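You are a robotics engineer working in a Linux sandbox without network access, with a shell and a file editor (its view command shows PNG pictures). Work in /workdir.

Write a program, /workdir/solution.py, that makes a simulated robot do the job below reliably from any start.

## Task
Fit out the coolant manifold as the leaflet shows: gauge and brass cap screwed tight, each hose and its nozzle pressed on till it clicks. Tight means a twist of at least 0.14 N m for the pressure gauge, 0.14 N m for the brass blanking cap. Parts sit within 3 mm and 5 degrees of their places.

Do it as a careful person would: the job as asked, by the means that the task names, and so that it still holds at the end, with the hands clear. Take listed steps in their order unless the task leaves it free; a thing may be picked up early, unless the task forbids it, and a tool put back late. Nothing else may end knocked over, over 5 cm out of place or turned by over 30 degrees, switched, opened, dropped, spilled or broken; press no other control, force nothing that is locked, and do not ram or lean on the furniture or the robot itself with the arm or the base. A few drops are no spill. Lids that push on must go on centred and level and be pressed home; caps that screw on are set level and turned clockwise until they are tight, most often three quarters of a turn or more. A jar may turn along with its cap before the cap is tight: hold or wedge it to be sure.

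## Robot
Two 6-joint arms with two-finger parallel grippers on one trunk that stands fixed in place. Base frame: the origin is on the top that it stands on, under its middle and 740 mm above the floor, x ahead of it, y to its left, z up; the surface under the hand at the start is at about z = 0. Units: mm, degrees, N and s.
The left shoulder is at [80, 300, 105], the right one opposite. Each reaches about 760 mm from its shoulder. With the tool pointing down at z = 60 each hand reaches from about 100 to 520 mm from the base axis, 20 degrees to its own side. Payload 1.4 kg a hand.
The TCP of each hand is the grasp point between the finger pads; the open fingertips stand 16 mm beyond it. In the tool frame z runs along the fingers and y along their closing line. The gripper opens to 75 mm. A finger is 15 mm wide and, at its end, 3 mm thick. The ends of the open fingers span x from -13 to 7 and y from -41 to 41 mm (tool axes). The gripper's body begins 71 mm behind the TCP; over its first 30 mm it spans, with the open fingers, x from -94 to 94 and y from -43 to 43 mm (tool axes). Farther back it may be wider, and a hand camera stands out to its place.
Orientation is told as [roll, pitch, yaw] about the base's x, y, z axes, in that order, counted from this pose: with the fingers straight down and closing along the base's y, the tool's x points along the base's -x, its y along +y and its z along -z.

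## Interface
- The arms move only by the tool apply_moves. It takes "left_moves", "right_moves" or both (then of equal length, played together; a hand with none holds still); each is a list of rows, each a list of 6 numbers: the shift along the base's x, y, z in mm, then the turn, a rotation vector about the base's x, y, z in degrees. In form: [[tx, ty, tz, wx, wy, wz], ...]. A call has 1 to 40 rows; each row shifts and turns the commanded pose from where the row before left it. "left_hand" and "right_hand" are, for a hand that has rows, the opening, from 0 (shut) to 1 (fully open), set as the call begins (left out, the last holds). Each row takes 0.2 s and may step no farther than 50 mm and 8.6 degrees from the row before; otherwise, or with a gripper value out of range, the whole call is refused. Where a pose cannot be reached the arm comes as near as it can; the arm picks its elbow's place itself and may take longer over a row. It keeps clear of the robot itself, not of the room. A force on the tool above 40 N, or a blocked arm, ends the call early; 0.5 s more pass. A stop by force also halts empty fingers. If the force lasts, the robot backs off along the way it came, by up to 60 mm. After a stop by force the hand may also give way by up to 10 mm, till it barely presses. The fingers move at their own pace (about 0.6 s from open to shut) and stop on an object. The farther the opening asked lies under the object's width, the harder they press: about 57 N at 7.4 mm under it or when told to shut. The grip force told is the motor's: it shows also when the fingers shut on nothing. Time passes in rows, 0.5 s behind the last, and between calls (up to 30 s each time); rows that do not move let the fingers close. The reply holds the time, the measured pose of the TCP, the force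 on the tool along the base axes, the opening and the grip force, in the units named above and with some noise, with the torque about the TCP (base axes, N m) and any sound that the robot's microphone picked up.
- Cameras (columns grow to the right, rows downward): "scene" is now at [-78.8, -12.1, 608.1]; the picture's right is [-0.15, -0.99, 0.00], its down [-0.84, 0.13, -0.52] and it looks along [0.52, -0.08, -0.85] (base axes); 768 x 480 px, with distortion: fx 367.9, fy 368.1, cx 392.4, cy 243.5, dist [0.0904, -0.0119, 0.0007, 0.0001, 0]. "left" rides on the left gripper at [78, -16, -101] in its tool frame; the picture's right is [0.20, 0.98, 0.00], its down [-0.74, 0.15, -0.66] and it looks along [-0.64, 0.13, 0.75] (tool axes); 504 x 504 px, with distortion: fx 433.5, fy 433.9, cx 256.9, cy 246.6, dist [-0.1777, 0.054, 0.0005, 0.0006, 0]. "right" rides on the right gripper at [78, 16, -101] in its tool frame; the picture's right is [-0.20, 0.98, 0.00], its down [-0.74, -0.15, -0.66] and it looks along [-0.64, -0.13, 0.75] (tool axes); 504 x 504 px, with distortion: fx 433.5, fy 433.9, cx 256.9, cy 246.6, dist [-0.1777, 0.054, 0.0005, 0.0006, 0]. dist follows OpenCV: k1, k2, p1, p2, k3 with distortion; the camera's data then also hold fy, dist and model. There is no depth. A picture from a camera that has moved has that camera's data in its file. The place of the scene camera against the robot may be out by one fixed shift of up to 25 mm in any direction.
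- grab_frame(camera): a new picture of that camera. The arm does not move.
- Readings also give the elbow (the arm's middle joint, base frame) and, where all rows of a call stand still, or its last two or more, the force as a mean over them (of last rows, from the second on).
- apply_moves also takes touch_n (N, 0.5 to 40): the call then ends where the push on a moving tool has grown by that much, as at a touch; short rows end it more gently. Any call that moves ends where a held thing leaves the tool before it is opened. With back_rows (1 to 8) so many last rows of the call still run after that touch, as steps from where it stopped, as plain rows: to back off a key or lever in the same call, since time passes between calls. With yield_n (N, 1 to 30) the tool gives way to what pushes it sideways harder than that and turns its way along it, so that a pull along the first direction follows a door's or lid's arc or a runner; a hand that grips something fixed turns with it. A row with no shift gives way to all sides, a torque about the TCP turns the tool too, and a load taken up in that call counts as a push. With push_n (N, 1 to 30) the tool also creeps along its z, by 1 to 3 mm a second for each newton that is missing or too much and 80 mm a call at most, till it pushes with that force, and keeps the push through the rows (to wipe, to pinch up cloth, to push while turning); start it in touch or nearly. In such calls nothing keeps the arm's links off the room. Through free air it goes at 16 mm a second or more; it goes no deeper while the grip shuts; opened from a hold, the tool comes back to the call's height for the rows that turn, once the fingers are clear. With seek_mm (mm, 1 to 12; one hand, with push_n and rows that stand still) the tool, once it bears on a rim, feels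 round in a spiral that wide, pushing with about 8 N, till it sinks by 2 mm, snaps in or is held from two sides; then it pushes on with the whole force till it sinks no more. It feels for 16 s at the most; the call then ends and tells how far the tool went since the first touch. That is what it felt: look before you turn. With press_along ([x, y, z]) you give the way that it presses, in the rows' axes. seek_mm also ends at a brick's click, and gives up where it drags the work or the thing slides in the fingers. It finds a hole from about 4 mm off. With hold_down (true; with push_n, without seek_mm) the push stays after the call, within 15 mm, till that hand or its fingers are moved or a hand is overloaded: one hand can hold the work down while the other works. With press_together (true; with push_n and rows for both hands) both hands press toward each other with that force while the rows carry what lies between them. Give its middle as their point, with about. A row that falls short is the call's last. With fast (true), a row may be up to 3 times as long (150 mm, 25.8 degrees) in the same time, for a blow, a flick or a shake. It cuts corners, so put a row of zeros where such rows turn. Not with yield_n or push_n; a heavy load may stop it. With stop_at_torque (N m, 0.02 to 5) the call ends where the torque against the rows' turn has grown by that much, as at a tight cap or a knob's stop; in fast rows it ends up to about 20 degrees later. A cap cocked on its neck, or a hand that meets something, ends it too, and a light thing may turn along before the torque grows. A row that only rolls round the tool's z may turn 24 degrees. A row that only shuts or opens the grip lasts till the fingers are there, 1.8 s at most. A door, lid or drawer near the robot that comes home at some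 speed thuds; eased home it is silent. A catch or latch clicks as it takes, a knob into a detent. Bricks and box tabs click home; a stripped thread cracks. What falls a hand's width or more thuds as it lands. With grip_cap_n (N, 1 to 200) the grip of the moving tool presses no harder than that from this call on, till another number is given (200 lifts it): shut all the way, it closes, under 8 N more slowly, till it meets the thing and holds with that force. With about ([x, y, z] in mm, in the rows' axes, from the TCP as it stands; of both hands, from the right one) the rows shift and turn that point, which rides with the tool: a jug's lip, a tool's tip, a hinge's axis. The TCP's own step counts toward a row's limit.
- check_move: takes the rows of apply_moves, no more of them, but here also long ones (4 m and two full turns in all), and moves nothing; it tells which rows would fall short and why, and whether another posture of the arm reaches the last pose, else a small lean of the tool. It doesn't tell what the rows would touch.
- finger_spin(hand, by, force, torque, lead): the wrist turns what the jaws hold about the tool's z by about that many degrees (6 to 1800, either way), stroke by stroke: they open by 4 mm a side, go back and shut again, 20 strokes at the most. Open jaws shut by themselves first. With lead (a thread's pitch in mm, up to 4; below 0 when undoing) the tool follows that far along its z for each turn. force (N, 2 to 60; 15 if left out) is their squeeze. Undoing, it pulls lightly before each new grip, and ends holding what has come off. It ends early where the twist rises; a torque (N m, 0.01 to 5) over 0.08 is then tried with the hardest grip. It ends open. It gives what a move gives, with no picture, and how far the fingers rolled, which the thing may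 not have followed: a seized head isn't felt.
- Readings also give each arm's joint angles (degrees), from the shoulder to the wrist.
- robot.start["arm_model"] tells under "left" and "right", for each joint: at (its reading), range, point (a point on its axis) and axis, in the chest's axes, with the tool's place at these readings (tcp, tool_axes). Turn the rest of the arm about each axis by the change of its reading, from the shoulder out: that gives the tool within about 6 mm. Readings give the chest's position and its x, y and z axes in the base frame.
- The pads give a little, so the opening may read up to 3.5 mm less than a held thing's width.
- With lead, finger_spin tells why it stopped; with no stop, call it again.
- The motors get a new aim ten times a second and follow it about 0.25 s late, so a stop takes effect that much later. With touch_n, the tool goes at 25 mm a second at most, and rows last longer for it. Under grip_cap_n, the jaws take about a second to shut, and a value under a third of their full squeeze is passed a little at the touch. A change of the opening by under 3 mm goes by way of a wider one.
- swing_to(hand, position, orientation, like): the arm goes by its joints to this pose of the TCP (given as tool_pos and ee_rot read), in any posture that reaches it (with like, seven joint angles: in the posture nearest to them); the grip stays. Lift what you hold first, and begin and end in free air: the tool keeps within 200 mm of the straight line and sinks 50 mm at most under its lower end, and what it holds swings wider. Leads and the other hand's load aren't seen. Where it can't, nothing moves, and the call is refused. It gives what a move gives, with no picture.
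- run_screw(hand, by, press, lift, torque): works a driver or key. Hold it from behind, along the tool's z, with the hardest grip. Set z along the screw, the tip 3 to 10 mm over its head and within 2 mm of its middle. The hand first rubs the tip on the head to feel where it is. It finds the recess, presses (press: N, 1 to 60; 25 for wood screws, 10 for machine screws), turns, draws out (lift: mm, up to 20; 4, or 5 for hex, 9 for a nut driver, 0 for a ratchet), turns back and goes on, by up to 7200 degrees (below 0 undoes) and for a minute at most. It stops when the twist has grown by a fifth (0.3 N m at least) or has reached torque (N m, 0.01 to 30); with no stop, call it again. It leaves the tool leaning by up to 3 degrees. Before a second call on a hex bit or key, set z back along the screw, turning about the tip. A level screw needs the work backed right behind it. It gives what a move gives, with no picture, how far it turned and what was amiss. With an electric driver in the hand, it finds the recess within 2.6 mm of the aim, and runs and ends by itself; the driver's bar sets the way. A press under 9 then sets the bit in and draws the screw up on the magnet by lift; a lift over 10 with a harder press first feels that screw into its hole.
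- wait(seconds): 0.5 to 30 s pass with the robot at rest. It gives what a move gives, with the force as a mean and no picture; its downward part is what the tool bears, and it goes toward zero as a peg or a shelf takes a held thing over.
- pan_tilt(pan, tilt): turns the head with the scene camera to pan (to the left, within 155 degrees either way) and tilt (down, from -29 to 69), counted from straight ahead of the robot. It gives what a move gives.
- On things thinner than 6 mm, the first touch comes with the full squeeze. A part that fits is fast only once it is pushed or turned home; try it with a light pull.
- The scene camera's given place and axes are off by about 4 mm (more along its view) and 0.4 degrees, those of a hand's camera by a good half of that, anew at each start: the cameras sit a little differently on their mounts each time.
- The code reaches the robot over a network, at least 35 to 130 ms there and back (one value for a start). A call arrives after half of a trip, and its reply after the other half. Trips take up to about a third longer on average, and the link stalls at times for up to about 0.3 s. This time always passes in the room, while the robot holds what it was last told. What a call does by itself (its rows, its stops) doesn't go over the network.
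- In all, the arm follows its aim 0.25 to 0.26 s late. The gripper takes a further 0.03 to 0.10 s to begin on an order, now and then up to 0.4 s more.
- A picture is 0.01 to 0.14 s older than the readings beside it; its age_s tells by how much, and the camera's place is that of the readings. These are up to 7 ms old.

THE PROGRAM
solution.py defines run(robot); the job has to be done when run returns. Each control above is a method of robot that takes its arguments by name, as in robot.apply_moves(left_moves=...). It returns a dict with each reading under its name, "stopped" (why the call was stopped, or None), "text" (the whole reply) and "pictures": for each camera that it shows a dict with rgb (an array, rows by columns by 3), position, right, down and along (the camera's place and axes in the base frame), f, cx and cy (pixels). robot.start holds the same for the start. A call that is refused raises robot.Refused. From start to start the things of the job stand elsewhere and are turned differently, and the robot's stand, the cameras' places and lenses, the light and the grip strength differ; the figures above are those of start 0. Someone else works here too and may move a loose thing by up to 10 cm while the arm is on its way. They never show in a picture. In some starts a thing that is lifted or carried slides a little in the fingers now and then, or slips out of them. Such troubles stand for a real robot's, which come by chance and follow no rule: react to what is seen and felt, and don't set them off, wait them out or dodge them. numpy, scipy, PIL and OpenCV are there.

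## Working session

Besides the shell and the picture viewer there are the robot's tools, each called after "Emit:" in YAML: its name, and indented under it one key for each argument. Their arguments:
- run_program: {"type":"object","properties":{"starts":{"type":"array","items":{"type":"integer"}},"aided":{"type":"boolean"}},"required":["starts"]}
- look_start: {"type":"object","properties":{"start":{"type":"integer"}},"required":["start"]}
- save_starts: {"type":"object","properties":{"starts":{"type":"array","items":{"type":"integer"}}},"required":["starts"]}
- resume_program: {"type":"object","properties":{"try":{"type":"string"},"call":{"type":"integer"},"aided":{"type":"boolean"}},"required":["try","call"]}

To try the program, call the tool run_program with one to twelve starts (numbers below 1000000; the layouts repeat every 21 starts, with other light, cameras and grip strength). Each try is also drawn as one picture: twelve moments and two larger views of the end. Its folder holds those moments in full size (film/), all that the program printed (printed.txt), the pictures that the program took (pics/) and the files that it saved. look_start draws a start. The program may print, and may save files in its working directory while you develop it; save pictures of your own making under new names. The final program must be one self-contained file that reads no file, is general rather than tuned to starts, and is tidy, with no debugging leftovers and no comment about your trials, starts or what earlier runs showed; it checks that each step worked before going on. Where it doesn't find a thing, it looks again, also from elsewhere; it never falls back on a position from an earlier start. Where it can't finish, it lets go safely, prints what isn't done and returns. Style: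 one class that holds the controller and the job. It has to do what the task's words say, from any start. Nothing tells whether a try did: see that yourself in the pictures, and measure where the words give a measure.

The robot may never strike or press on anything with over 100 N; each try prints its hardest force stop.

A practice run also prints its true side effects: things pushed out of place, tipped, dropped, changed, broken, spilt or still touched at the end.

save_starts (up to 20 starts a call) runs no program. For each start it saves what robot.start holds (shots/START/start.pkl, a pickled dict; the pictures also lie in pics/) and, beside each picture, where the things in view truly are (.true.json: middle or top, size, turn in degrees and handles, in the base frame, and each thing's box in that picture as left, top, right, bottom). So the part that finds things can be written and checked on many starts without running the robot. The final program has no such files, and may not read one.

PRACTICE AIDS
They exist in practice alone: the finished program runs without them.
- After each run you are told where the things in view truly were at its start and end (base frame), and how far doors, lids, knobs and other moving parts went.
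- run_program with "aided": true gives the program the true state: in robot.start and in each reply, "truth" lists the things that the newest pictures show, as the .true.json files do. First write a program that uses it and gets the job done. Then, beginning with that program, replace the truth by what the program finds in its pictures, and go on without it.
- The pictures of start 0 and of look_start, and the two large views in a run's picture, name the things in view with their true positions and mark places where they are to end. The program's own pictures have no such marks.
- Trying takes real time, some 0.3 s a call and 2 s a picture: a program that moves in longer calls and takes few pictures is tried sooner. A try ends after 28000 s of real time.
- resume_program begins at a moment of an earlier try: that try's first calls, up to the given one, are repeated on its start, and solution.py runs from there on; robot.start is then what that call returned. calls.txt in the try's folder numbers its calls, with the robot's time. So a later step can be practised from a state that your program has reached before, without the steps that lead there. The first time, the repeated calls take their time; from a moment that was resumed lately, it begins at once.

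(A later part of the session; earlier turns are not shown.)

```bash
cd /workdir; cat dev/src/f_find.py; cat dev/vw.py
```

```text
# ---------------------------------------------------------------- finding parts

FAMILIES = {"dial": [GAUGE], "case": [FALLEN_GAUGE], "metal": [CAP],
            "orange": [NEEDLE, SHOWER, WIDE], "blue": [LONG_HOSE, MEDIUM_HOSE, SHORT_HOSE]}
HIDDEN = -.125
STANDING, LEANING = np.array([5, 5, 1.5, .7, .7, .7]), np.array([5, 5, 3, 15, 15, 15])


def manifold_mask(view, blocks):
    """The pixels that these blocks of the manifold take up, with a margin for their blurred edge."""
    mask = np.zeros(view.depth.shape, np.uint8)
    for middle, half, height in blocks:
        corners = np.array([(*(middle + np.multiply(half, (x, y))), z) for x in (-1, 1) for y in (-1, 1) for z in (0, height)])
        if carry(inverse(view.pose), corners)[:, 2].min() > 10:
            cv2.fillConvexPoly(mask, cv2.convexHull(project(view, corners).round().astype(np.int32)), 1)
    return cv2.dilate(mask, np.ones((3, 3))) > 0


def evidence_for(view, family):
    """From 1 where the family's colour shows to -1 where it does not; near 0 where that tells nothing."""
    colour = np.minimum(2.5 * cv2.GaussianBlur(view.maps[family], (0, 0), .6) - 1, 1)
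    behind = manifold_mask(view, MANIFOLD_BLOCKS)
    alike = {"blue": False, "orange": manifold_mask(view, SPIGOT_BLOCKS)}.get(family, behind)
    return np.where((view.depth < FAR) | alike | behind & (colour < 0), HIDDEN, colour).astype(np.float32)


def middle_of(thing):
    return carry(thing.pose, [Z * thing.part.height / 2])[0]


def has_fallen(thing):
    return thing.pose[2, 2] < .9


def apart(thing, other):
    """Level distance of two things of one colour; endless if their colours differ."""
    return length((middle_of(thing) - middle_of(other))[:2]) if thing.part.colour == other.part.colour else np.inf


def is_nut(thing, others):
    """Whether what looks like the cap is just the brass nut of the fallen gauge."""
    return thing.part is CAP and any(other.sure and other.part is FALLEN_GAUGE
                                     and length((middle_of(thing) - middle_of(other))[:2]) < 30 for other in others)


def agree(new, old):
    """Whether two close looks show the same, and the earlier one was sure or came from another side."""
    return (new.part is old.part and min(new.score, old.score) > 1.25 and new.pose[:3, 2] @ old.pose[:3, 2] > .96
            and length(middle_of(new) - middle_of(old)) < 5 and (old.sure or angle_between(new.sight, old.sight) > 25))


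def rests(part):
    """The ways in which a part may rest: its rotation and the height of its middle. The cap may also be propped up."""
    half = part.height / 2
    tilts = [tilt for tilt in np.flatnonzero(np.bincount(part.falls_to) > 25) if tilt] + [30] * (part is CAP)
    ways = [(np.eye(3), half + .4 * LOW)] * (part is not FALLEN_GAUGE)
    for tilt in tilts:
        count = (24 if half > 20 else 12) if tilt < 180 else int(part is not CAP and part is not GAUGE)
        ways += [(turn(yaw * Z) @ turn(tilt * Y), part.foot[tilt] + half * np.cos(np.radians(tilt)))
                 for yaw in np.linspace(0, 360, count, endpoint=False)]
    return ways


def silhouette(view, part, pose, scale):
    """The part as a small mask, and the pixel of that mask's corner. A gauge's dial and case count against each other."""
    profile = part.profile[2:] if part is GAUGE else part.profile
    rings = project(view, carry(pose, profile[:, None, :1] * circle(16) + profile[:, None, 1:] * Z)) * scale
    corner = np.floor(rings.min((0, 1))).astype(int) - 4
    width, height = np.minimum(np.ceil(rings.max((0, 1))).astype(int) + 5 - corner, 400)
    mask, (body, dial) = np.zeros((3 * height, 3 * width), np.float32), (-.4, 1) if part is GAUGE else (1, -.4)
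    faces = [(band, body) for band in np.concatenate([rings[:-1], rings[1:]], 1)]
    if part.colour == "white" and carry(inverse(pose), [view.pose[:3, 3]])[0, 2] > part.height:
        faces.append((project(view, carry(pose, DIAL_RADIUS * circle(16) + part.height * Z)) * scale, dial))
    for pixels, value in faces:
        cv2.fillConvexPoly(mask, cv2.convexHull(np.round(3 * (pixels - corner) + 1).astype(np.int32)), value)
    return cv2.resize(mask, (width, height), interpolation=cv2.INTER_AREA), corner


def patch(image, corner, shape):
    return cv2.warpAffine(image, np.c_[np.eye(2), -corner], shape[::-1], flags=cv2.INTER_NEAREST)


def rim_of(mask):
    return cv2.dilate(mask, np.ones((5, 5))) - cv2.dilate(mask, np.ones((2, 2)))


def slide_template(view, evidence, seed, part, rest, scale):
    """Puts a resting part where, covering the seed pixel, it explains the most of the evidence."""
    rotation, height = rest
    pixel, stands = seed / scale, abs(rotation[2, 2]) > .99
    for _ in range(2):
        pose = frame(rotation, at_height(view, pixel, height)[0] - rotation @ Z * part.height / 2)
        mask, corner = silhouette(view, part, pose, scale)
        size = np.array(mask.shape[::-1])
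        sums = cv2.matchTemplate(patch(evidence, seed - size + 1, tuple(2 * size[::-1] - 1)), mask, cv2.TM_CCORR)
        sums[mask[::-1, ::-1] < .3] = -1e6
        _, gain, _, best = cv2.minMaxLoc(sums)
        shift = seed - size + 1 + best - corner
        pixel = pixel + shift / scale
    pose = frame(rotation, at_height(view, pixel, height)[0] - rotation @ Z * part.height / 2)
    return Bag(part=part, pose=pose, stands=stands, gain=gain * (1 if stands else .9), share=0, looks=[])


def grade(view, evidence, thing, scale):
    """Notes how much evidence a placed part explains, how well it is filled and how free its rim is."""
    mask, corner = silhouette(view, thing.part, thing.pose, scale)
    face, rim = mask.clip(0), (-mask).clip(0) if thing.part is GAUGE else rim_of(mask.clip(0))
    seen = patch(evidence, corner, mask.shape)
    shown = (seen != 0) & (seen != HIDDEN)
    thing.gain, thing.shown = (seen * mask).sum(), (face * shown).sum() / max(face.sum(), 1)
    thing.fill, spill = ((seen * area * shown).sum() / max((area * shown).sum(), 1) for area in (face, rim))
    thing.match = (thing.fill - spill) / 2
    return cv2.dilate(face, np.ones((3, 3))) > .1, corner


def fit_part(view, part, pose, spread, reaches=(8, 5, 3, 2, 2)):
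    """Fits a part's outline; it turns about its middle."""
    middle, camera = frame(position=Z * part.height / 2), inverse(view.pose)
    fit = fit_edges(view, lambda eye: part_edges(part, eye), lambda tried: camera @ tried @ inverse(middle),
                    pose @ middle, np.diag(np.array(spread, float) ** -2), reaches, bleed=.3)
    fit.pose = fit.pose @ inverse(middle)
    return fit


def fit_resting(view, thing, reaches=(8, 5, 3, 2, 2)):
    """Fits a loose part. One that stands is put on the bench or on a board, by its size and the ground round it."""
    part, pose = thing.part, thing.pose
    if thing.stands:
        thing.pose = fit_part(view, part, pose, (20, 20, 10, .5, .5, .5), reaches).pose
        middle, eye = middle_of(thing), view.pose[:3, 3]
        foot = middle - Z * part.height / 2
        ground = project(view, foot + (part.radius + 6) * circle(24)[circle(24) @ (eye - foot) > 0])
        level = LOW * (foot[2] + 14 * (.45 - sample(view.maps["bench"], ground, .45).mean()) > LOW / 2)
        pose = shifted(thing.pose, (middle - eye) * (level - foot[2]) / min(middle[2] - eye[2], -40))
        reaches = (4, 3, 2, 2)
    fit = fit_part(view, part, pose, STANDING if thing.stands else LEANING, reaches)
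    thing.pose, thing.share = fit.pose, fit.share


def orient_cap(view, thing):
    """The cap's outline is the same either way up, so it is turned over if its dark bore is at the wrong end."""
    facing = -unit(thing.sight) @ thing.pose[:3, 2]
    rings = np.array([5, 9.3])[:, None, None] * circle(24) + Z * CAP.height * (facing > 0)
    inner, outer = sample(view.maps["light"], project(view, carry(thing.pose, rings)))
    if (np.median(outer - inner) > .12) == (facing > 0):
        thing.pose = thing.pose @ frame(turn(180 * X), Z * CAP.height)
    thing.sure = thing.sure and abs(facing) > .3


def clarity(thing):
    """How plainly a fitted part shows. A full outline will do alone, as colours fade in the hand's shadow."""
    return max(thing.share + thing.match, 1.5 * thing.share)


def merit(thing, known, close):
    """How well a placed part explains a patch of colour; less if it lies, or is known to be elsewhere."""
    elsewhere = any(old.sure and old.part is thing.part and apart(old, thing) > 45 for old in known)
    return thing.gain * (1 + thing.share) * (1 if thing.stands else .85 if close else .7) * (.85 if elsewhere else 1)


def find_parts(view, family, wanted, allowed, close, known=()):
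    """Parts of one colour, the plainest first. In close pictures their outlines are fitted as well."""
    scale = .5 if close else 1
    evidence = cv2.resize(evidence_for(view, family), None, fx=scale, fy=scale, interpolation=cv2.INTER_AREA)
    blur = 5 * scale * view.lens[0, 0] * max(-view.pose[2, 2], .5) / view.pose[2, 3] * (2 if wanted[0].colour == "white" else 1)
    rows, columns = np.indices(evidence.shape)
    open_pixels = allowed[(rows / scale / 4).astype(int), (columns / scale / 4).astype(int)]
    found, untried = [], np.ones_like(open_pixels)
    for _ in range(10):
        left = np.maximum(evidence, 0) * open_pixels
        peaks = (cv2.GaussianBlur(left, (0, 0), blur) - cv2.GaussianBlur(left, (0, 0), 3 * blur)) * untried * (left > 0)
        _, peak, _, seed = cv2.minMaxLoc(peaks)
        if peak < .08:
            break
        tried = sorted((slide_template(view, evidence, np.array(seed), part, rest, scale)
                        for part in wanted for rest in rests(part)), key=lambda thing: -thing.gain)[:5]
        for thing in tried:
            if close:
                fit_resting(view, thing)
            grade(view, evidence, thing, scale)
        best = max(tried, key=lambda thing: merit(thing, known, close))
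        rival = max((merit(thing, known, close) for thing in tried if thing.part is not best.part), default=0)
        untried &= np.hypot(columns - seed[0], rows - seed[1]) > 3 * blur
        vague = best.shown <= .75 * (best.part is FALLEN_GAUGE) or close and best.part.colour == "white" and best.share < .5
        if best.match > .55 and not vague:
            mask, corner = grade(view, evidence, best, scale)
            evidence[patch(mask.astype(np.uint8), -corner, evidence.shape) > 0] = HIDDEN
            best.score, best.sight = best.share + best.match, middle_of(best) - view.pose[:3, 3]
            best.sure = (best.score > (1.3 if family in ("metal", "case") else 1.52) and best.shown > .7
                         and merit(best, known, close) > 1.1 * rival
                         and in_sight(view, carry(best.pose, np.outer([0, best.part.height + 5], Z)), 350).all())
            if close and best.part is CAP:
                orient_cap(view, best)
            if best.part is GAUGE and not best.stands:
                best.part, best.sure = FALLEN_GAUGE, best.sure and has_fallen(best) and best.score > 1.7
            found.append(best)
    return found
"""vw.py RUN k1 k2 ... [-full]: views with the fits drawn in"""
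from dbg import *
def draw(d,size=500,full=False,label=''):
    v=view_of(d); im=image(v); N=d['view'] if not full else d['view']
    hand=d['kind']!='scene'
    if N and not full:
        P=np.vstack([n[0] for n in N]); P=P[((P>0)&(P<504)).all(1)]; c=(P.min(0)+P.max(0))/2; h=max(np.ptp(P,axis=0).max()/2+15,60)
    else: c=np.array(im.shape[1::-1])/2; h=c.max()
    k=size/2/h*(-1 if hand else 1); A=np.array([[k,0,size/2-k*c[0]],[0,k,size/2-k*c[1]]])
    im=cv2.warpAffine(im,A,(size,size),flags=cv2.INTER_CUBIC if abs(k)>1 else cv2.INTER_AREA)
    for model,found in N[-2:]:
        for x in model@A[:,:2].T+A[:,2]: cv2.circle(im,tuple((x*4).round().astype(int)),4,(0,255,0),-1,cv2.LINE_AA,2)
        for x in found@A[:,:2].T+A[:,2]: cv2.circle(im,tuple((x*4).round().astype(int)),4,(255,0,255),-1,cv2.LINE_AA,2)
    cv2.putText(im,label,(4,18),0,.6,(0,255,255),2); return im
if __name__=='__main__':
    a=[x for x in sys.argv[1:] if x[0]!='-']; full='-full' in sys.argv; ims=[]
    for x in a:
        if not x.isdigit() or len(x)==3 and x[0]=='0': V=load(x); continue
        ims.append(draw(V[int(x)],500 if len(a)<8 else 380,full,x))
    n=3 if len(a)<8 else 4
    while len(ims)%n and len(ims)>n: ims.append(0*ims[0])
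    cv2.imwrite('/workdir/tmp/m.png',np.vstack([np.hstack(ims[i:i+n]) for i in range(0,len(ims),n)]))
```

```bash
cd /workdir; sed -n 110,260p runs/038_start82/log.txt | grep -v "^  [0-9]* r\|^  [0-9]* l" | cut -c1-210 | head -90
```

```text
   found BRAS(38,49|1.8)
103 view 16 right placed [ 1.4  0.   0.5 -0.2 -0.2  0.1]
   found SHOW(-129,-71|1.9) SHOR~89(-57,-75|1.8)
DIRECT BRAS(38,49|1.8) 3 cost 2.6 lean 0 h 11 0.7s
107 view 17 right placed [-0.2  0.5  0.1 -0.   0.1  0.1]
   grades share 0.27 match 0.93 shown 0.58 fill 0.88 |
SETBACK Setback('it lies otherwise than it seemed')
STATE st107.pkl call 107
==== LOCATE brass blanking cap
STATE st109.pkl call 109
112 scene 18
   found bras(98,412|0.7) wide(-72,-232|0.8) need(7,-288|0.7) show(-131,-71|0.8) shor~89(-52,-75|0.9) long(187,215|0.7) medi(136,213|0.8)
115 view 19 right placed [ 0.7 -0.2 -0.1 -0.3 -0.1 -0.1]
   found BRAS(38,50|1.8)
DIRECT BRAS(38,50|1.8) 3 cost 14.6 lean 0 h 12 0.6s
119 view 20 right placed [ 0.5 -0.6  0.2 -0.2 -0.  -0. ]
   grades share 0.30 match 0.94 shown 0.58 fill 0.89 |
SETBACK Setback('it lies otherwise than it seemed')
STATE st119.pkl call 119
==== LOCATE brass blanking cap
STATE st121.pkl call 121
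124 scene 21
   found bras(98,412|0.6) wide(-72,-232|0.8) need(7,-288|0.7) show(-131,-71|0.8) shor~89(-52,-75|0.9) long(187,215|0.7) medi(133,211|0.8)
127 view 22 right placed [ 0.9 -0.3 -0.2 -0.1  0.  -0.1]
   found BRAS(38,49|1.8)
DIRECT BRAS(38,49|1.8) 3 cost 26.7 lean 0 h 12 0.7s
   spot BRAS(-125,112|1.5) 12 cost 1.2 lean 0 h 11 0.7s
   spot BRAS(-125,27|1.5) 13 cost 1.2 lean 0 h 11 0.7s
   spot BRAS(-114,-321|1.5) 12 cost 1.2 lean 0 h 11 0.7s
   spot BRAS(-175,-326|1.5) 13 cost 1.2 lean 0 h 11 0.7s
REMOVAL BRAS(38,49|1.8) none 6.5s
131 view 23 right placed [ 0.5 -0.8  0.3 -0.2 -0.1 -0. ]
   grades share 0.29 match 0.94 shown 0.59 fill 0.89 |
SETBACK Setback('it lies otherwise than it seemed')
STATE st131.pkl call 131
==== LOCATE brass blanking cap
STATE st133.pkl call 133
136 scene 24
   found bras(98,412|0.6) wide(-72,-232|0.8) need(7,-288|0.7) show(-131,-71|0.8) shor~89(-52,-75|0.9) long(187,215|0.7) medi(133,211|0.8)
139 view 25 right placed [ 0.9 -0.4 -0.3 -0.2  0.  -0.1]
   found BRAS(38,50|1.9)
DIRECT BRAS(38,50|1.9) 3 cost 38.4 lean 0 h 12 0.7s
   spot BRAS(-135,46|1.5) 12 cost 1.2 lean 0 h 11 1.1s
   spot BRAS(-125,121|1.5) 12 cost 1.2 lean 0 h 11 0.8s
   spot BRAS(-87,-328|1.5) 12 cost 1.2 lean 0 h 11 0.7s
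   spot BRAS(-148,-310|1.5) 13 cost 1.2 lean 0 h 11 0.7s
REMOVAL BRAS(38,50|1.9) none 7.1s
143 view 26 right placed [ 0.5 -0.3 -0.1 -0.1 -0.1 -0. ]
   grades share 0.30 match 0.93 shown 0.58 fill 0.88 |
SETBACK Setback('it lies otherwise than it seemed')
STATE st143.pkl call 143
==== LOCATE brass blanking cap
STATE st145.pkl call 145
148 scene 27
   found bras(98,412|0.6) wide(-72,-232|0.8) need(7,-288|0.7) show(-131,-71|0.8) shor~89(-52,-75|0.9) long(187,215|0.7) medi(133,211|0.8)
151 view 28 right placed [ 1.1 -0.2 -0.2 -0.1  0.  -0. ]
   found BRAS(38,49|1.8) medi~90(198,260|1.4)
DIRECT BRAS(38,49|1.8) 3 cost 50.8 lean 0 h 14 0.7s
   spot BRAS(-132,28|1.5) 13 cost 1.2 lean 0 h 11 0.8s
   spot BRAS(-128,95|1.5) 12 cost 1.2 lean 0 h 11 0.7s
   spot BRAS(-91,-331|1.5) 12 cost 1.2 lean 0 h 11 0.7s
   spot BRAS(-157,-319|1.5) 13 cost 1.2 lean 0 h 11 0.7s
REMOVAL BRAS(38,49|1.8) none 6.8s
155 view 29 right placed [ 0.4 -0.3 -0.  -0.  -0.  -0. ]
   grades share 0.29 match 0.93 shown 0.57 fill 0.90 |
SETBACK Setback('it lies otherwise than it seemed')
STATE st155.pkl call 155
==== LOCATE brass blanking cap
STATE st157.pkl call 157
160 scene 30
   found bras(98,412|0.6) wide(-72,-232|0.8) need(7,-288|0.7) show(-131,-71|0.8) shor~89(-57,-75|0.8) long(187,215|0.7) medi(133,211|0.8)
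163 view 31 right placed [ 0.7 -0.3  0.  -0.2  0.  -0.1]
   found BRAS(38,50|1.8)
DIRECT BRAS(38,50|1.8) 3 cost 62.4 lean 0 h 12 0.7s
   spot BRAS(-132,32|1.5) 13 cost 1.2 lean 0 h 11 0.7s
   spot BRAS(-126,96|1.5) 12 cost 1.2 lean 0 h 11 0.7s
   spot BRAS(-124,-316|1.5) 12 cost 1.2 lean 0 h 11 0.7s
   spot BRAS(-180,-341|1.5) 14 cost 1.2 lean 0 h 11 0.7s
REMOVAL BRAS(38,50|1.8) right 8 lean -18 h 13 to [-132.    32.3    0. ] cost 16 detour 100 6.8s
167 view 32 right placed [-0.2  0.8 -0.4  0.3  0.   0.1]
   grades share 0.82 match 0.74 shown 1.00 fill 0.92 |
   again [-0.2 -0.6  0.5 -0.4 -0.2  0. ] [37.8 48.9  0.5]
172 view 33 right placed [ 1.  -0.4 -0.2  0.1 -0.1 -0.1]
   grades share 0.75 match 0.78 shown 1.00 fill 0.92 |
   again [-0.  -0.2 -0.1 -0.5  0.1 -0. ] [37.7 48.7  0.4]
   grasped lean -18 h 13
178 view 34 right placed [-0.1  1.  -0.4  0.2  0.1  0.1]
   hold 31 0.86 33 31 [-1.1  1.1 -0.3] [-0.5  0.2 -0.1] foot [45.7 48.6 43.8] ('true', [385.0, -71.0, 52.0], 1, -121.0)
182 view 35 right - 
   hold 17 0.46 20 24 [ -4.9   2.3 -12.3] [ 0.1  0.  -0. ] foot [-130.8   32.3   34.2] ('true', [210.0, -89.0, 41.0], 1, 16.0)
```

```bash
cd /workdir/dev; python3 vw.py 038_start82 15 17 20 -full; cd ..; grep -n "lies otherwise" -B6 runs/038_start77/log.txt | cut -c1-160 | head -50
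```

```text
255-   loose medi(-17,217|0.8) medi~95(-40,246|1.7) LONG^(28,192|1.8) SHOR(84,57|1.7) WIDE(-91,109|1.7) NEED(-118,4|1.5) SHOW(-55,-98|1.8) BRAS(-68,-124|1.6)
256-DIRECT BRAS(-68,-124|1.6) 5 cost 2.0 lean 0 h 14 0.7s
257-  226 r 1 {'right_hand': 0.58} t 346.0 p [-107.4  -89.3  101.8] F [-0.7  0.6 -0.2] M [0.01, 0.0, -0.01] o 43.2 0.0 
258-  228 r 18  t 350.5 p [ -67.7 -123.    54.4] F [0.2 0.2 0.6] M [0.0, 0.01, 0.01] o 43.2 0.1 
259-229 view 27 right - 
260-   grades share 0.33 match 0.38 shown 0.83 fill 0.23 |
261:SETBACK Setback('it lies otherwise than it seemed')
--
274-   loose medi(-17,217|0.8) medi~95(-40,246|1.7) LONG^(28,192|1.8) SHOR(84,57|1.7) WIDE(-91,109|1.7) NEED(-118,4|1.5) SHOW(-55,-98|1.8) BRAS(-68,-124|1.4)
275-DIRECT BRAS(-68,-124|1.4) 5 cost 3.4 lean 0 h 11 0.7s
276-  238 r 1 {'right_hand': 0.58} t 366.1 p [-96.1 -87.3  86.6] F [0.4 0.7 0.7] M [0.01, -0.01, -0.01] o 43.2 0.0 
277-  240 r 16  t 370.2 p [ -72.1 -122.7   51.7] F [0.4 0.8 0.2] M [0.05, 0.01, 0.01] o 43.2 0.0 
278-241 view 30 right placed [-0.4  0.1 -0.5  0.  -0.2 -0.1]
279-   grades share 0.24 match 0.51 shown 0.80 fill 0.44 |
280:SETBACK Setback('it lies otherwise than it seemed')
--
293-   loose medi(-17,217|0.8) medi~95(-40,246|1.7) LONG^(28,192|1.8) SHOR(84,57|1.7) WIDE(-91,109|1.7) NEED(-118,4|1.5) SHOW(-55,-98|1.8) BRAS(-68,-124|1.6)
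294-DIRECT BRAS(-68,-124|1.6) 5 cost 8.7 lean 0 h 13 0.7s
295-  250 r 1 {'right_hand': 0.58} t 384.3 p [-101.1  -93.2   92.5] F [ 0.3 -0.2 -0.3] M [0.01, 0.0, 0.0] o 43.2 0.0 
296-  252 r 14  t 388.0 p [ -68.5 -124.2   55.4] F [ 0.1 -0.5  0.4] M [0.03, 0.0, 0.0] o 43.2 0.2 
297-253 view 33 right - 
298-   grades share 0.21 match 0.66 shown 0.94 fill 0.45 |
299:SETBACK Setback('it lies otherwise than it seemed')
```

View /workdir/tmp/m.png

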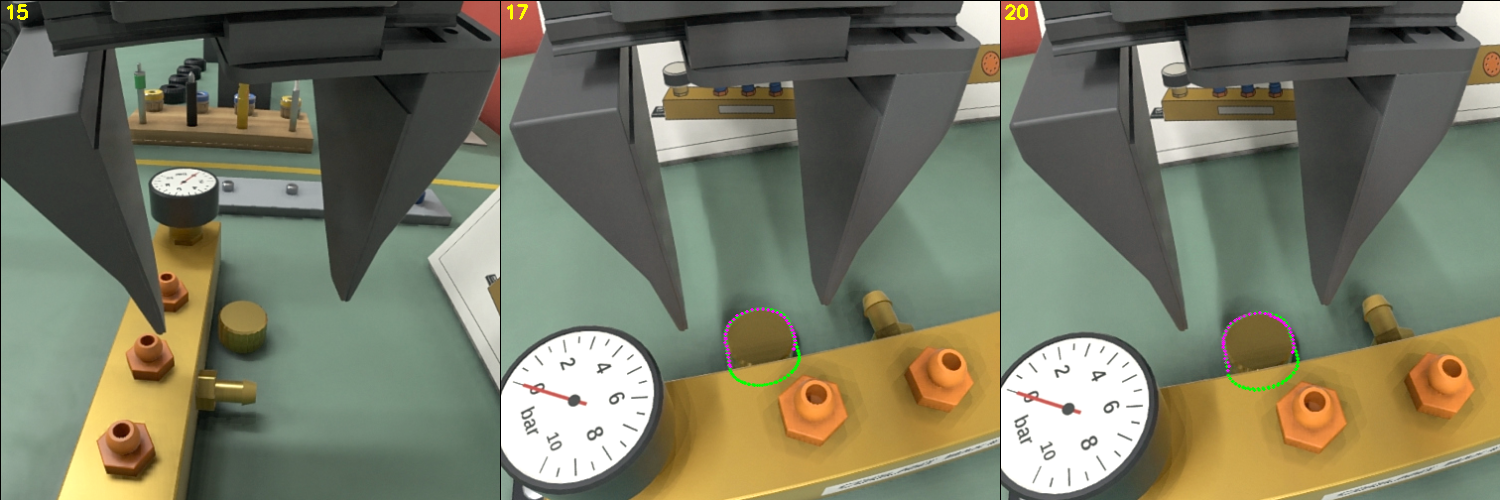

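```bash
cd /workdir/dev; sed -n 215,345p ../runs/038_start77/log.txt | grep -v "^  [0-9]* r\|^  [0-9]* l\|loose\|spot" | cut -c1-170 | head -70; python3 vw.py 038_start77 26 27 29 30 32 33
```

```text
   found BRAS(-170,-107|1.6) NEED(-117,4|1.6) WIDE(-89,108|1.8) show(-57,-97|1.9)
203 view 21 right - 
   found BRAS(-170,-106|1.8) SHOW(-58,-96|1.9) NEED(-118,4|1.5) WIDE(-91,109|1.7)
DIRECT BRAS(-170,-106|1.8) 4 cost 1.1 lean 0 h 11 0.7s
207 view 22 right - 
   grades share 0.79 match 0.89 shown 1.00 fill 0.88 |
   again [ 0.6 -2.9 -0.9 -0.1  0.2  0. ] [-169.8 -109.4    0.2]
210 view 23 right - 
   grades share 0.73 match 0.88 shown 1.00 fill 0.89 |
   again [ 0.3 -0.4  0.1 -0.2  0.2  0. ] [-169.5 -109.8    0.3]
   grasped lean 0 h 11
215 view 24 right - 
   hold 28 0.97 28 30 [ 0.8 -0.9  4.8] [-0.  -0.3  0. ] foot [-169.3 -108.9   40.1] ('true', [172.0, -329.0, 48.0], 0, -42.0)
   stroke (np.float64(530.0), np.float64(290.0))
STOPPED stopped in row 25 (right hand): the held thing left the tool; the commanded pose is now the measured one
SETBACK Setback('the move was stopped: stopped in row 25 (right hand): the held thing left the tool; the commanded pose is now the measured one')
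STATE st217.pkl call 217
==== LOCATE brass blanking cap
STATE st219.pkl call 219
222 scene 25
   found bras(-69,-118|0.6) show(-59,-96|0.8) wide(-92,103|0.7) need(-117,1|0.6) long(32,192|0.8) medi(-17,217|0.8) shor(80,60|0.8)
225 view 26 right placed [ 0.2 -0.1 -0.1  0.1 -0.4  0. ]
   found BRAS(-68,-124|1.6) SHOW(-55,-98|1.8)
DIRECT BRAS(-68,-124|1.6) 5 cost 2.0 lean 0 h 14 0.7s
229 view 27 right - 
   grades share 0.33 match 0.38 shown 0.83 fill 0.23 |
SETBACK Setback('it lies otherwise than it seemed')
STATE st229.pkl call 229
==== LOCATE brass blanking cap
STATE st231.pkl call 231
234 scene 28
   found bras(-69,-118|0.6) show(-59,-96|0.8) wide(-92,103|0.7) need(-117,1|0.6) long(32,192|0.8) medi(-17,217|0.8) shor(80,60|0.8)
237 view 29 right placed [ 0.1  0.5 -0.   0.1 -0.3  0.1]
   found BRAS(-68,-124|1.4) SHOW(-55,-98|1.8)
DIRECT BRAS(-68,-124|1.4) 5 cost 3.4 lean 0 h 11 0.7s
241 view 30 right placed [-0.4  0.1 -0.5  0.  -0.2 -0.1]
   grades share 0.24 match 0.51 shown 0.80 fill 0.44 |
SETBACK Setback('it lies otherwise than it seemed')
STATE st241.pkl call 241
==== LOCATE brass blanking cap
STATE st243.pkl call 243
246 scene 31
   found bras(-69,-118|0.6) show(-59,-96|0.8) wide(-92,103|0.7) need(-117,1|0.6) long(32,192|0.8) medi(-17,217|0.8) shor(80,60|0.8)
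249 view 32 right placed [ 0.1 -0.1 -0.3  0.1 -0.3 -0. ]
   found BRAS(-68,-124|1.6) SHOW(-55,-98|1.8)
DIRECT BRAS(-68,-124|1.6) 5 cost 8.7 lean 0 h 13 0.7s
253 view 33 right - 
   grades share 0.21 match 0.66 shown 0.94 fill 0.45 |
SETBACK Setback('it lies otherwise than it seemed')
STATE st253.pkl call 253
==== LOCATE brass blanking cap
STATE st255.pkl call 255
258 scene 34
   found bras(-69,-118|0.6) show(-59,-96|0.8) wide(-92,103|0.7) need(-117,1|0.6) long(32,192|0.8) medi(-17,217|0.8) shor(80,60|0.8)
261 view 35 right placed [ 0.1 -0.6  0.   0.1 -0.3 -0. ]
   found BRAS~88(-71,-121|1.7) SHOW(-55,-99|1.8)
DIRECT BRAS~88(-71,-121|1.7) 0 cost 100.0  0.0s
REMOVAL BRAS~88(-71,-121|1.7) none 27.5s
DIRECT BRAS~88(-71,-121|1.7) 0 cost 100.0  0.0s
REMOVAL BRAS~88(-71,-121|1.7) right 13 lean 62 h 12 to [-178.5 -237.6    0. ] cost 20 detour 100 6.0s
REMOVAL SHOW(-55,-99|1.8) right 16 lean 28 h 28 to [-194.8 -243.6    0. ] cost 3 detour 100 17.0s
265 view 36 right placed [-0.5  0.1  0.1  0.1 -0.2  0.1]
   grades share 0.99 match 0.87 shown 0.88 fill 0.86 |
   again [-0.3  1.3 -0.1  0.3 -0.  -0. ] [-55.4 -97.5  -0.2]
268 view 37 right placed [-0.3 -0.3 -0.   0.1 -0.1 -0.1]
   grades share 0.83 match 0.77 shown 0.83 fill 0.67 |
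   again [ 0.3  0.4  0.   0.1  0.  -0. ] [-55.1 -97.1  -0.2]
   grasped lean 28 h 28
273 view 38 right placed [-0.6  0.3  0.2 -0.  -0.1 -0. ]
```

View /workdir/tmp/m.png

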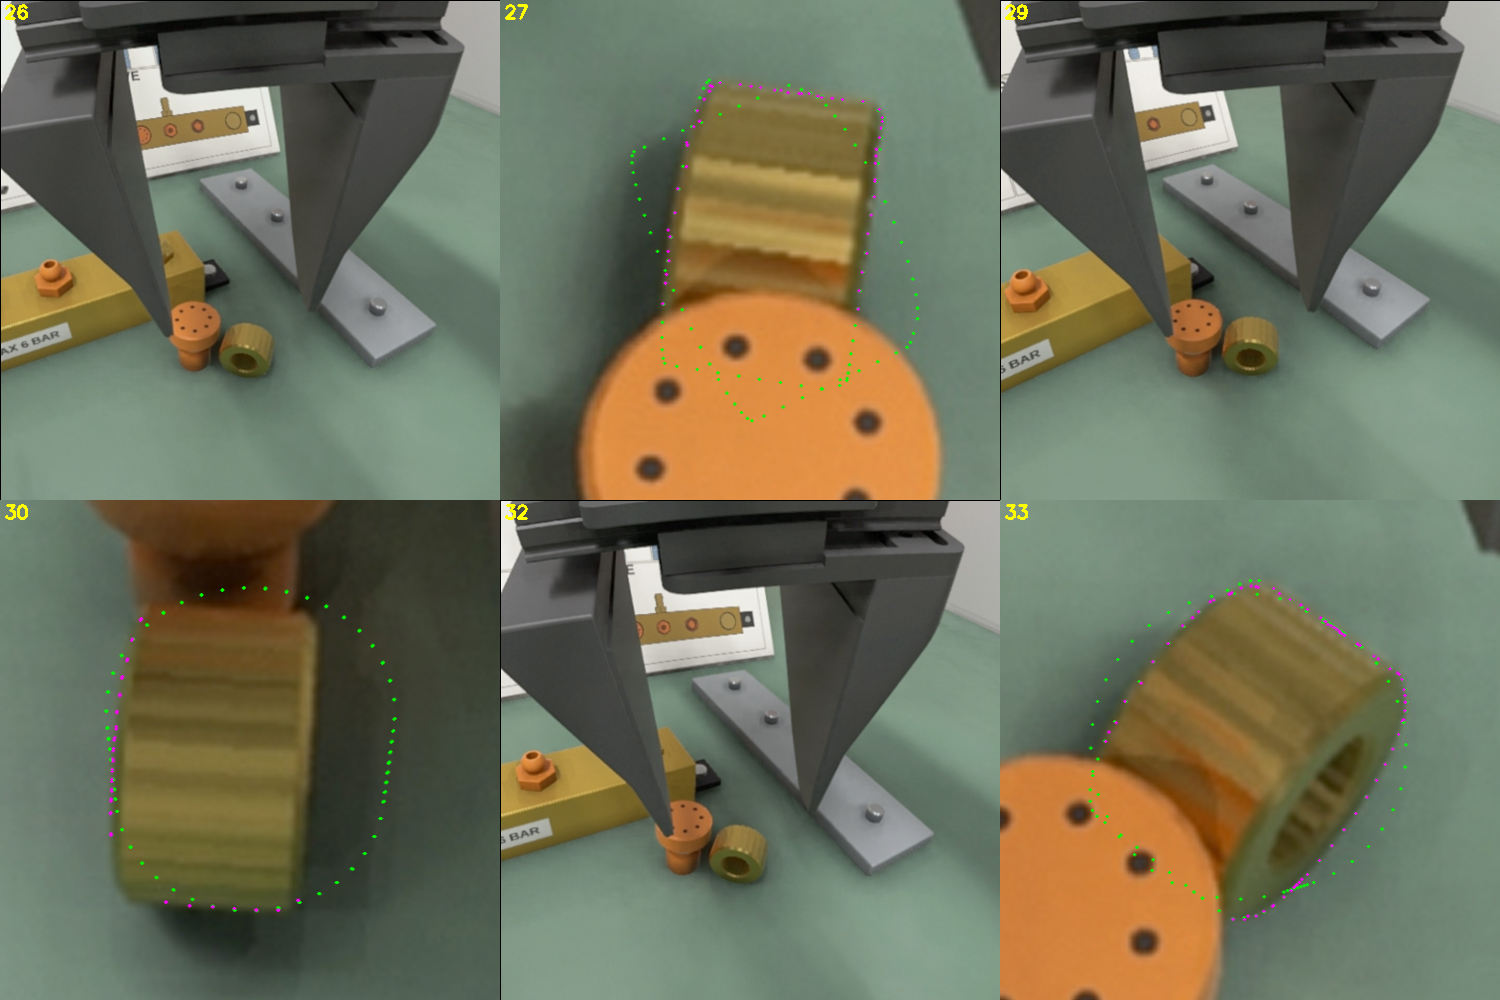

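```bash
cd /workdir/dev; grep -n "come off" -B45 -A25 ../runs/038_start77/log.txt | grep -v "loose\|spot" | sed 's/ M \[[^]]*\]//' | cut -c1-175
```

```text
412-   found BRAS(-53,-322|1.8)
414-DIRECT BRAS(-53,-322|1.8) 12 cost 1.2 lean 0 h 11 1.0s
415-  320 r 1 {'right_hand': 0.58} t 519.9 p [ -82.3 -265.7  100.4] F [ 0.2 -0.4 -0.1] o 44.0 0.0 
416-  322 r 6  t 522.0 p [ -56.6 -319.    46.7] F [-0.4  0.6 -1. ] o 44.0 0.1 
417-323 view 48 right - 
418-   grades share 0.73 match 0.88 shown 1.00 fill 0.90 |
419-   again [-0.7  1.3  0.6 -0.1  0.1 -0. ] [ -53.2 -320.9    0.5]
420-  324 r 2 {'touch_n': 9} t 523.1 p [ -52.8 -321.8   38.1] F [-0.5  0.3  0.6] o 44.0 0.1 
421-  325 r 1  t 523.9 p [ -54.9 -319.8   34.7] F [ 1.2 -0.9  0.4] o 44.0 0.0 
422-  326 r 1  t 524.7 p [ -54.6 -318.5   34.7] F [ 1.1 -1.4 -0.3] o 44.0 0.2 
423-327 view 49 right - 
424-   grades share 0.75 match 0.88 shown 1.00 fill 0.91 |
425-   again [ 1.1  1.  -0.3 -0.1  0.   0. ] [ -52.1 -319.9    0.3]
426-  328 r 2 {'touch_n': 9} t 526.0 p [ -52.  -319.9   24.6] F [-0.3 -0.8  1.1] o 44.0 0.1 
427-  329 r 1  t 526.8 p [ -53.6 -317.3   17.6] F [-1.6  0.7  0.5] o 44.0 0.2 
428-  330 r 1  t 527.6 p [ -53.  -318.    19.6] F [-0.9  0.6  0.3] o 44.0 0.1 
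429-  331 r 1 {'right_hand': 0.0} t 529.1 p [ -52.6 -318.1   19.4] F [-0.8 -0.3  0.2] o 25.2 57.6 
430-   grasped lean 0 h 11
431-  332 r 2  t 530.1 p [ -54.  -317.2   31.1] up [ 0.4 -0.2] F [-0.3 -0.1 -1.6] o 25.2 57.6 
432-  333 r 6  t 531.9 p [ -51.1 -318.8   59.9] up [ 0.3 -0. ] F [ 0.4  0.5 -0.2] o 25.2 58.1 
433-334 view 50 right - 
434-   hold 28 0.90 29 31 [ 0.2 -1.7  1. ] [-0.3 -1.1  0. ] foot [ -50.3 -320.5   41.1] ('true', [290.0, -540.0, 48.0], 0, 11.0)
435-   stroke (np.float64(530.0), np.float64(290.0))
436-  336 r 28  t 539.3 p [   0.5 -102.2   92.2] up [-0.4 -0.5] F [ 0.8  0.8 -0.2] o 25.0 58.0 
437-337 view 51 right placed [-0.8  0.  -0.2  0.  -0.1 -0.2]
438-   hold 19 0.61 19 22 [ 0.9 -0.6  7.2] [-0. -0. -0.] foot [   1.4 -100.9   73.3] ('true', [340.0, -322.0, 83.0], 1, 111.0)
439-  338 r 4  t 540.9 p [ -1.  -99.8  65.5] up [-0.2 -0.2] F [-0.6 -0.8 -0.1] o 25.0 57.4 
440-  339 r 1  t 541.7 p [  -1.9 -100.5   62.6] up [ 0.  -0.1] F [-2.  -1.  -0.3] o 25.0 57.7 
441-  340 r 1  t 542.5 p [  -1.9 -101.2   61.6] up [ 0.3 -0.1] F [-0.7  0.4 -0.8] o 25.0 57.5 
442-  341 r 1  t 543.3 p [   0.2 -101.5   63.4] up [ 0.3 -0.2] F [-0.2 -0.4 -1.5] o 25.0 57.5 
443-342 view 52 right placed [-0.4  0.6  0.1  0.1 -0.2  0.1]
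444-   hold 11 0.35 10 12 [-2.1  2.1 -0.2] [-0. -0. -0.] foot [  1.4 -99.3  44.9] ('true', [340.0, -320.0, 54.0], 1, 111.0)
445-  343 r 1  t 544.3 p [  -0.1 -101.7   62.2] up [0.2 0.2] F [ 0.6 -0.9  0.4] o 25.0 57.6 
446-  344 r 1  t 545.1 p [  -0.3 -102.    62.4] up [0.2 0.2] F [ 1.7  0.3 -0.4] o 25.0 57.8 
447-  345 r 1  t 545.9 p [  -0.7 -102.4   62.7] up [0.2 0.1] F [ 0.9 -0.1 -0.5] o 25.0 57.5 
448-346 view 53 right placed [-0.7  0.4 -0.1  0.1 -0.1  0.1]
449-   hold 11 0.35 10 13 [-1.6  1.6  0. ] [-0. -0. -0.] foot [   0.1 -100.4   44. ] ('true', [339.0, -321.0, 53.0], 1, 111.0)
450-  347 r 12 {'push_n': 5, 'press_along': [0, 0, -1]} t 549.1 p [  -2.  -102.9   57.9] up [0.2 0.1] F [0.4 1.  5.6] o 25.0 58.2 
451-  348 r 25 {'stop_at_torque': 0.14, 'push_n': 4, 'press_along': [0, 0, -1]} t 555.7 p [  4.8 -99.   57.9] up [-1.1  0.1] F [ 0.6 -1.5  5.5] o 25.0 58.1 
452-  349 r 3  t 556.9 p [  4.7 -99.1  58. ] up [-0.2 -0.3] F [ 0.4 -0.4  0.6] o 25.0 57.9 
453-  350 r 1 {'right_hand': 0.58} t 557.9 p [  4.8 -99.1  58. ] up [-0.2 -0.1] F [-0.2 -0.1  1.4] o 44.0 0.1 
454-  351 r 25  t 563.4 p [ -8.3 -99.6  56.1] up [-0.7  0.9] F [ 1.3  0.2 -0.6] o 44.0 0.0 
455-  352 r 1  t 564.2 p [  -1.3 -101.6   56.4] up [-0.2 -0.1] F [-2.1 -0.6 -0.7] o 44.0 0.0 
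456-  353 r 1 {'right_hand': 0.0} t 565.4 p [  -1.7 -101.1   57.4] up [-0. -0.] F [-1.4  0.   0.3] o 0.1 44.7 
457:SETBACK Setback('it has come off its nipple')
458-STATE st353.pkl call 353
459-  354 r 1 {'right_hand': 0.4} t 566.4 p [  -0.9 -100.7   57.1] F [-1.9  0.2 -1. ] o 30.2 0.0 
460-  355 r 8  t 568.6 p [  -1.1 -101.5   95.6] F [-0.7  0.  -0.7] o 30.2 0.0 
461-==== LOCATE brass blanking cap
462-STATE st355.pkl call 355
463-  357 r 16  t 572.6 p [  5.5 -82.1 428.9] F [-0.4 -0.9  0.4] o 30.2 0.1 
464-358 scene 54
465-   found bras(43,-71|0.7) bras(96,408|0.6) wide(-92,103|0.7) need(-117,1|0.6) wide(-187,-245|0.8) long(32,192|0.8) medi(-17,217|0.8) shor(80,60|0.8)
467-  360 r 20  t 578.4 p [  49.8 -144.9  124.8] F [-0.2  0.5  0.5] o 30.2 0.1 
468-361 view 55 right - 
469-   found BRAS(47,-72|1.7) bras~107(154,11|1.1) NEED(-121,3|1.6)
471-DIRECT BRAS(47,-72|1.7) 5 cost 1.2 lean 0 h 11 0.6s
472-  362 r 1 {'right_hand': 0.58} t 580.7 p [  49.8 -144.8  124.8] F [-0.6 -0.1  0.2] o 44.1 0.0 
473-  364 r 17  t 584.9 p [ 47.5 -70.2  50.2] F [-0.7  0.5 -0.2] o 44.1 0.0 
474-365 view 56 right - 
475-   grades share 0.00 match 0.00 shown 1.00 fill -1.00 | share 0.00 match 0.00 shown 1.00 fill -1.00 |
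476-SETBACK Setback('it is not where it was')
477-STATE st365.pkl call 365
478-  366 r 1 {'right_hand': 0.59} t 585.9 p [ 47.5 -70.2  50.1] F [0.  0.7 0.2] o 44.1 0.1 
479-  367 r 8  t 588.0 p [ 45.9 -70.8  85.9] F [-0.7  0.1 -1. ] o 44.1 0.0 
480-==== LOCATE medium hose
481-STATE st367.pkl call 367
482-  369 r 14  t 591.7 p [  7.5 -83.  434.7] F [-0.2  0.6 -0.8] o 44.1 0.1 
```

```bash
cd /workdir/dev; python3 vw.py 038_start77 47 50 53 55 56 57 -full; sed -n 480,560p ../runs/038_start77/log.txt | grep -v "^  [0-9]* r\|^  [0-9]* l\|spot" | cut -c1-200 | head -30;  grep -n "BRAS\|bras" ../runs/038_start77/log.txt | grep -v "loose\|spot\|bras(9.,4" | tail -12 | cut -c1-150
```

```text
==== LOCATE medium hose
STATE st367.pkl call 367
370 scene 57
   found bras(80,9|0.7) bras(96,408|0.6) wide(-92,103|0.7) need(-117,1|0.6) need~103(-182,-268|0.7) long(32,192|0.8) medi(-17,217|0.8) shor(80,60|0.8)
373 view 58 right - 
   found shor^(30,194|1.8) MEDI^(-17,220|1.9)
DIRECT MEDI^(-17,220|1.9) 26 cost 2.8 lean 55 h 48 1.6s
==== LOCATE short hose
STATE st373.pkl call 373
376 scene 59
   found bras(80,9|0.7) bras(96,408|0.6) wide(-92,103|0.7) need(-117,1|0.6) wide(-187,-245|0.8) long(32,192|0.8) medi(-17,217|0.8) shor(80,60|0.8)
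379 view 60 right placed [-0.8 -0.5  0.1 -0.1 -0.1 -0.1]
   found BRAS(83,8|1.8) bras~28(164,-11|1.4) LONG^(27,192|1.8) SHOR(84,59|1.8)
DIRECT SHOR(84,59|1.8) 39 cost 1.6 lean 37 h 32 2.1s
==== LOCATE needle nozzle
STATE st379.pkl call 379
382 scene 61
   found bras(80,9|0.7) wide(-92,103|0.7) need(-117,1|0.6) wide(-187,-245|0.8) long(32,192|0.8) medi(-17,217|0.8) shor(80,60|0.8)
385 view 62 right placed [-0.4 -0.4 -0.3 -0.1 -0.1 -0. ]
   found bras~148(70,10|1.2) NEED(-116,-1|1.8) WIDE(-89,103|1.8)
DIRECT NEED(-116,-1|1.8) 17 cost 3.1 lean 23 h 13 1.1s
==== LOCATE shower nozzle
STATE st385.pkl call 385
388 scene 63
   found bras(80,9|0.7) bras(96,408|0.6) wide(-92,103|0.7) need(-117,1|0.6) wide(-187,-245|0.8) long(32,192|0.8) medi(-17,217|0.8) shor(80,60|0.8)
391 view 64 right - 
   found SHOW(-195,-247|1.9)
DIRECT SHOW(-195,-247|1.9) 39 cost 2.2 lean 17 h 28 1.4s
==== LOCATE wide nozzle
STATE st391.pkl call 391
469:   found BRAS(47,-72|1.7) bras~107(154,11|1.1) NEED(-121,3|1.6)
471:DIRECT BRAS(47,-72|1.7) 5 cost 1.2 lean 0 h 11 0.6s
499:   found BRAS(83,8|1.8) bras~28(164,-11|1.4) LONG^(27,192|1.8) SHOR(84,59|1.8)
506:   found bras(80,9|0.7) wide(-92,103|0.7) need(-117,1|0.6) wide(-187,-245|0.8) long(32,192|0.8) medi(-17,217|0.8) shor(80,60|0.8)
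510:   found bras~148(70,10|1.2) NEED(-116,-1|1.8) WIDE(-89,103|1.8)
528:   found bras(80,9|0.7) wide(-92,103|0.7) need(-117,1|0.6) wide(-187,-245|0.8) long(32,192|0.8) medi(-17,217|0.8) shor(80,60|0.8)
539:   found bras(80,9|0.7) wide(-92,103|0.7) need(-117,1|0.6) wide(-187,-245|0.8) long(32,192|0.8) medi(-17,217|0.8) shor(80,60|0.8)
637:   found BRAS(82,7|1.6) bras~33(159,-16|1.3) SHOR(83,59|1.8)
852:==== LOCATE brass blanking cap
860:   found BRAS(82,8|1.8)
862:DIRECT BRAS(82,8|1.8) 7 cost 2.7 lean 0 h 12 0.6s
1037:PRESENT brass blanking cap 3 nan [0. 0.] ('true', [340.0, -320.0, 42.0], 0, 75.0)
```

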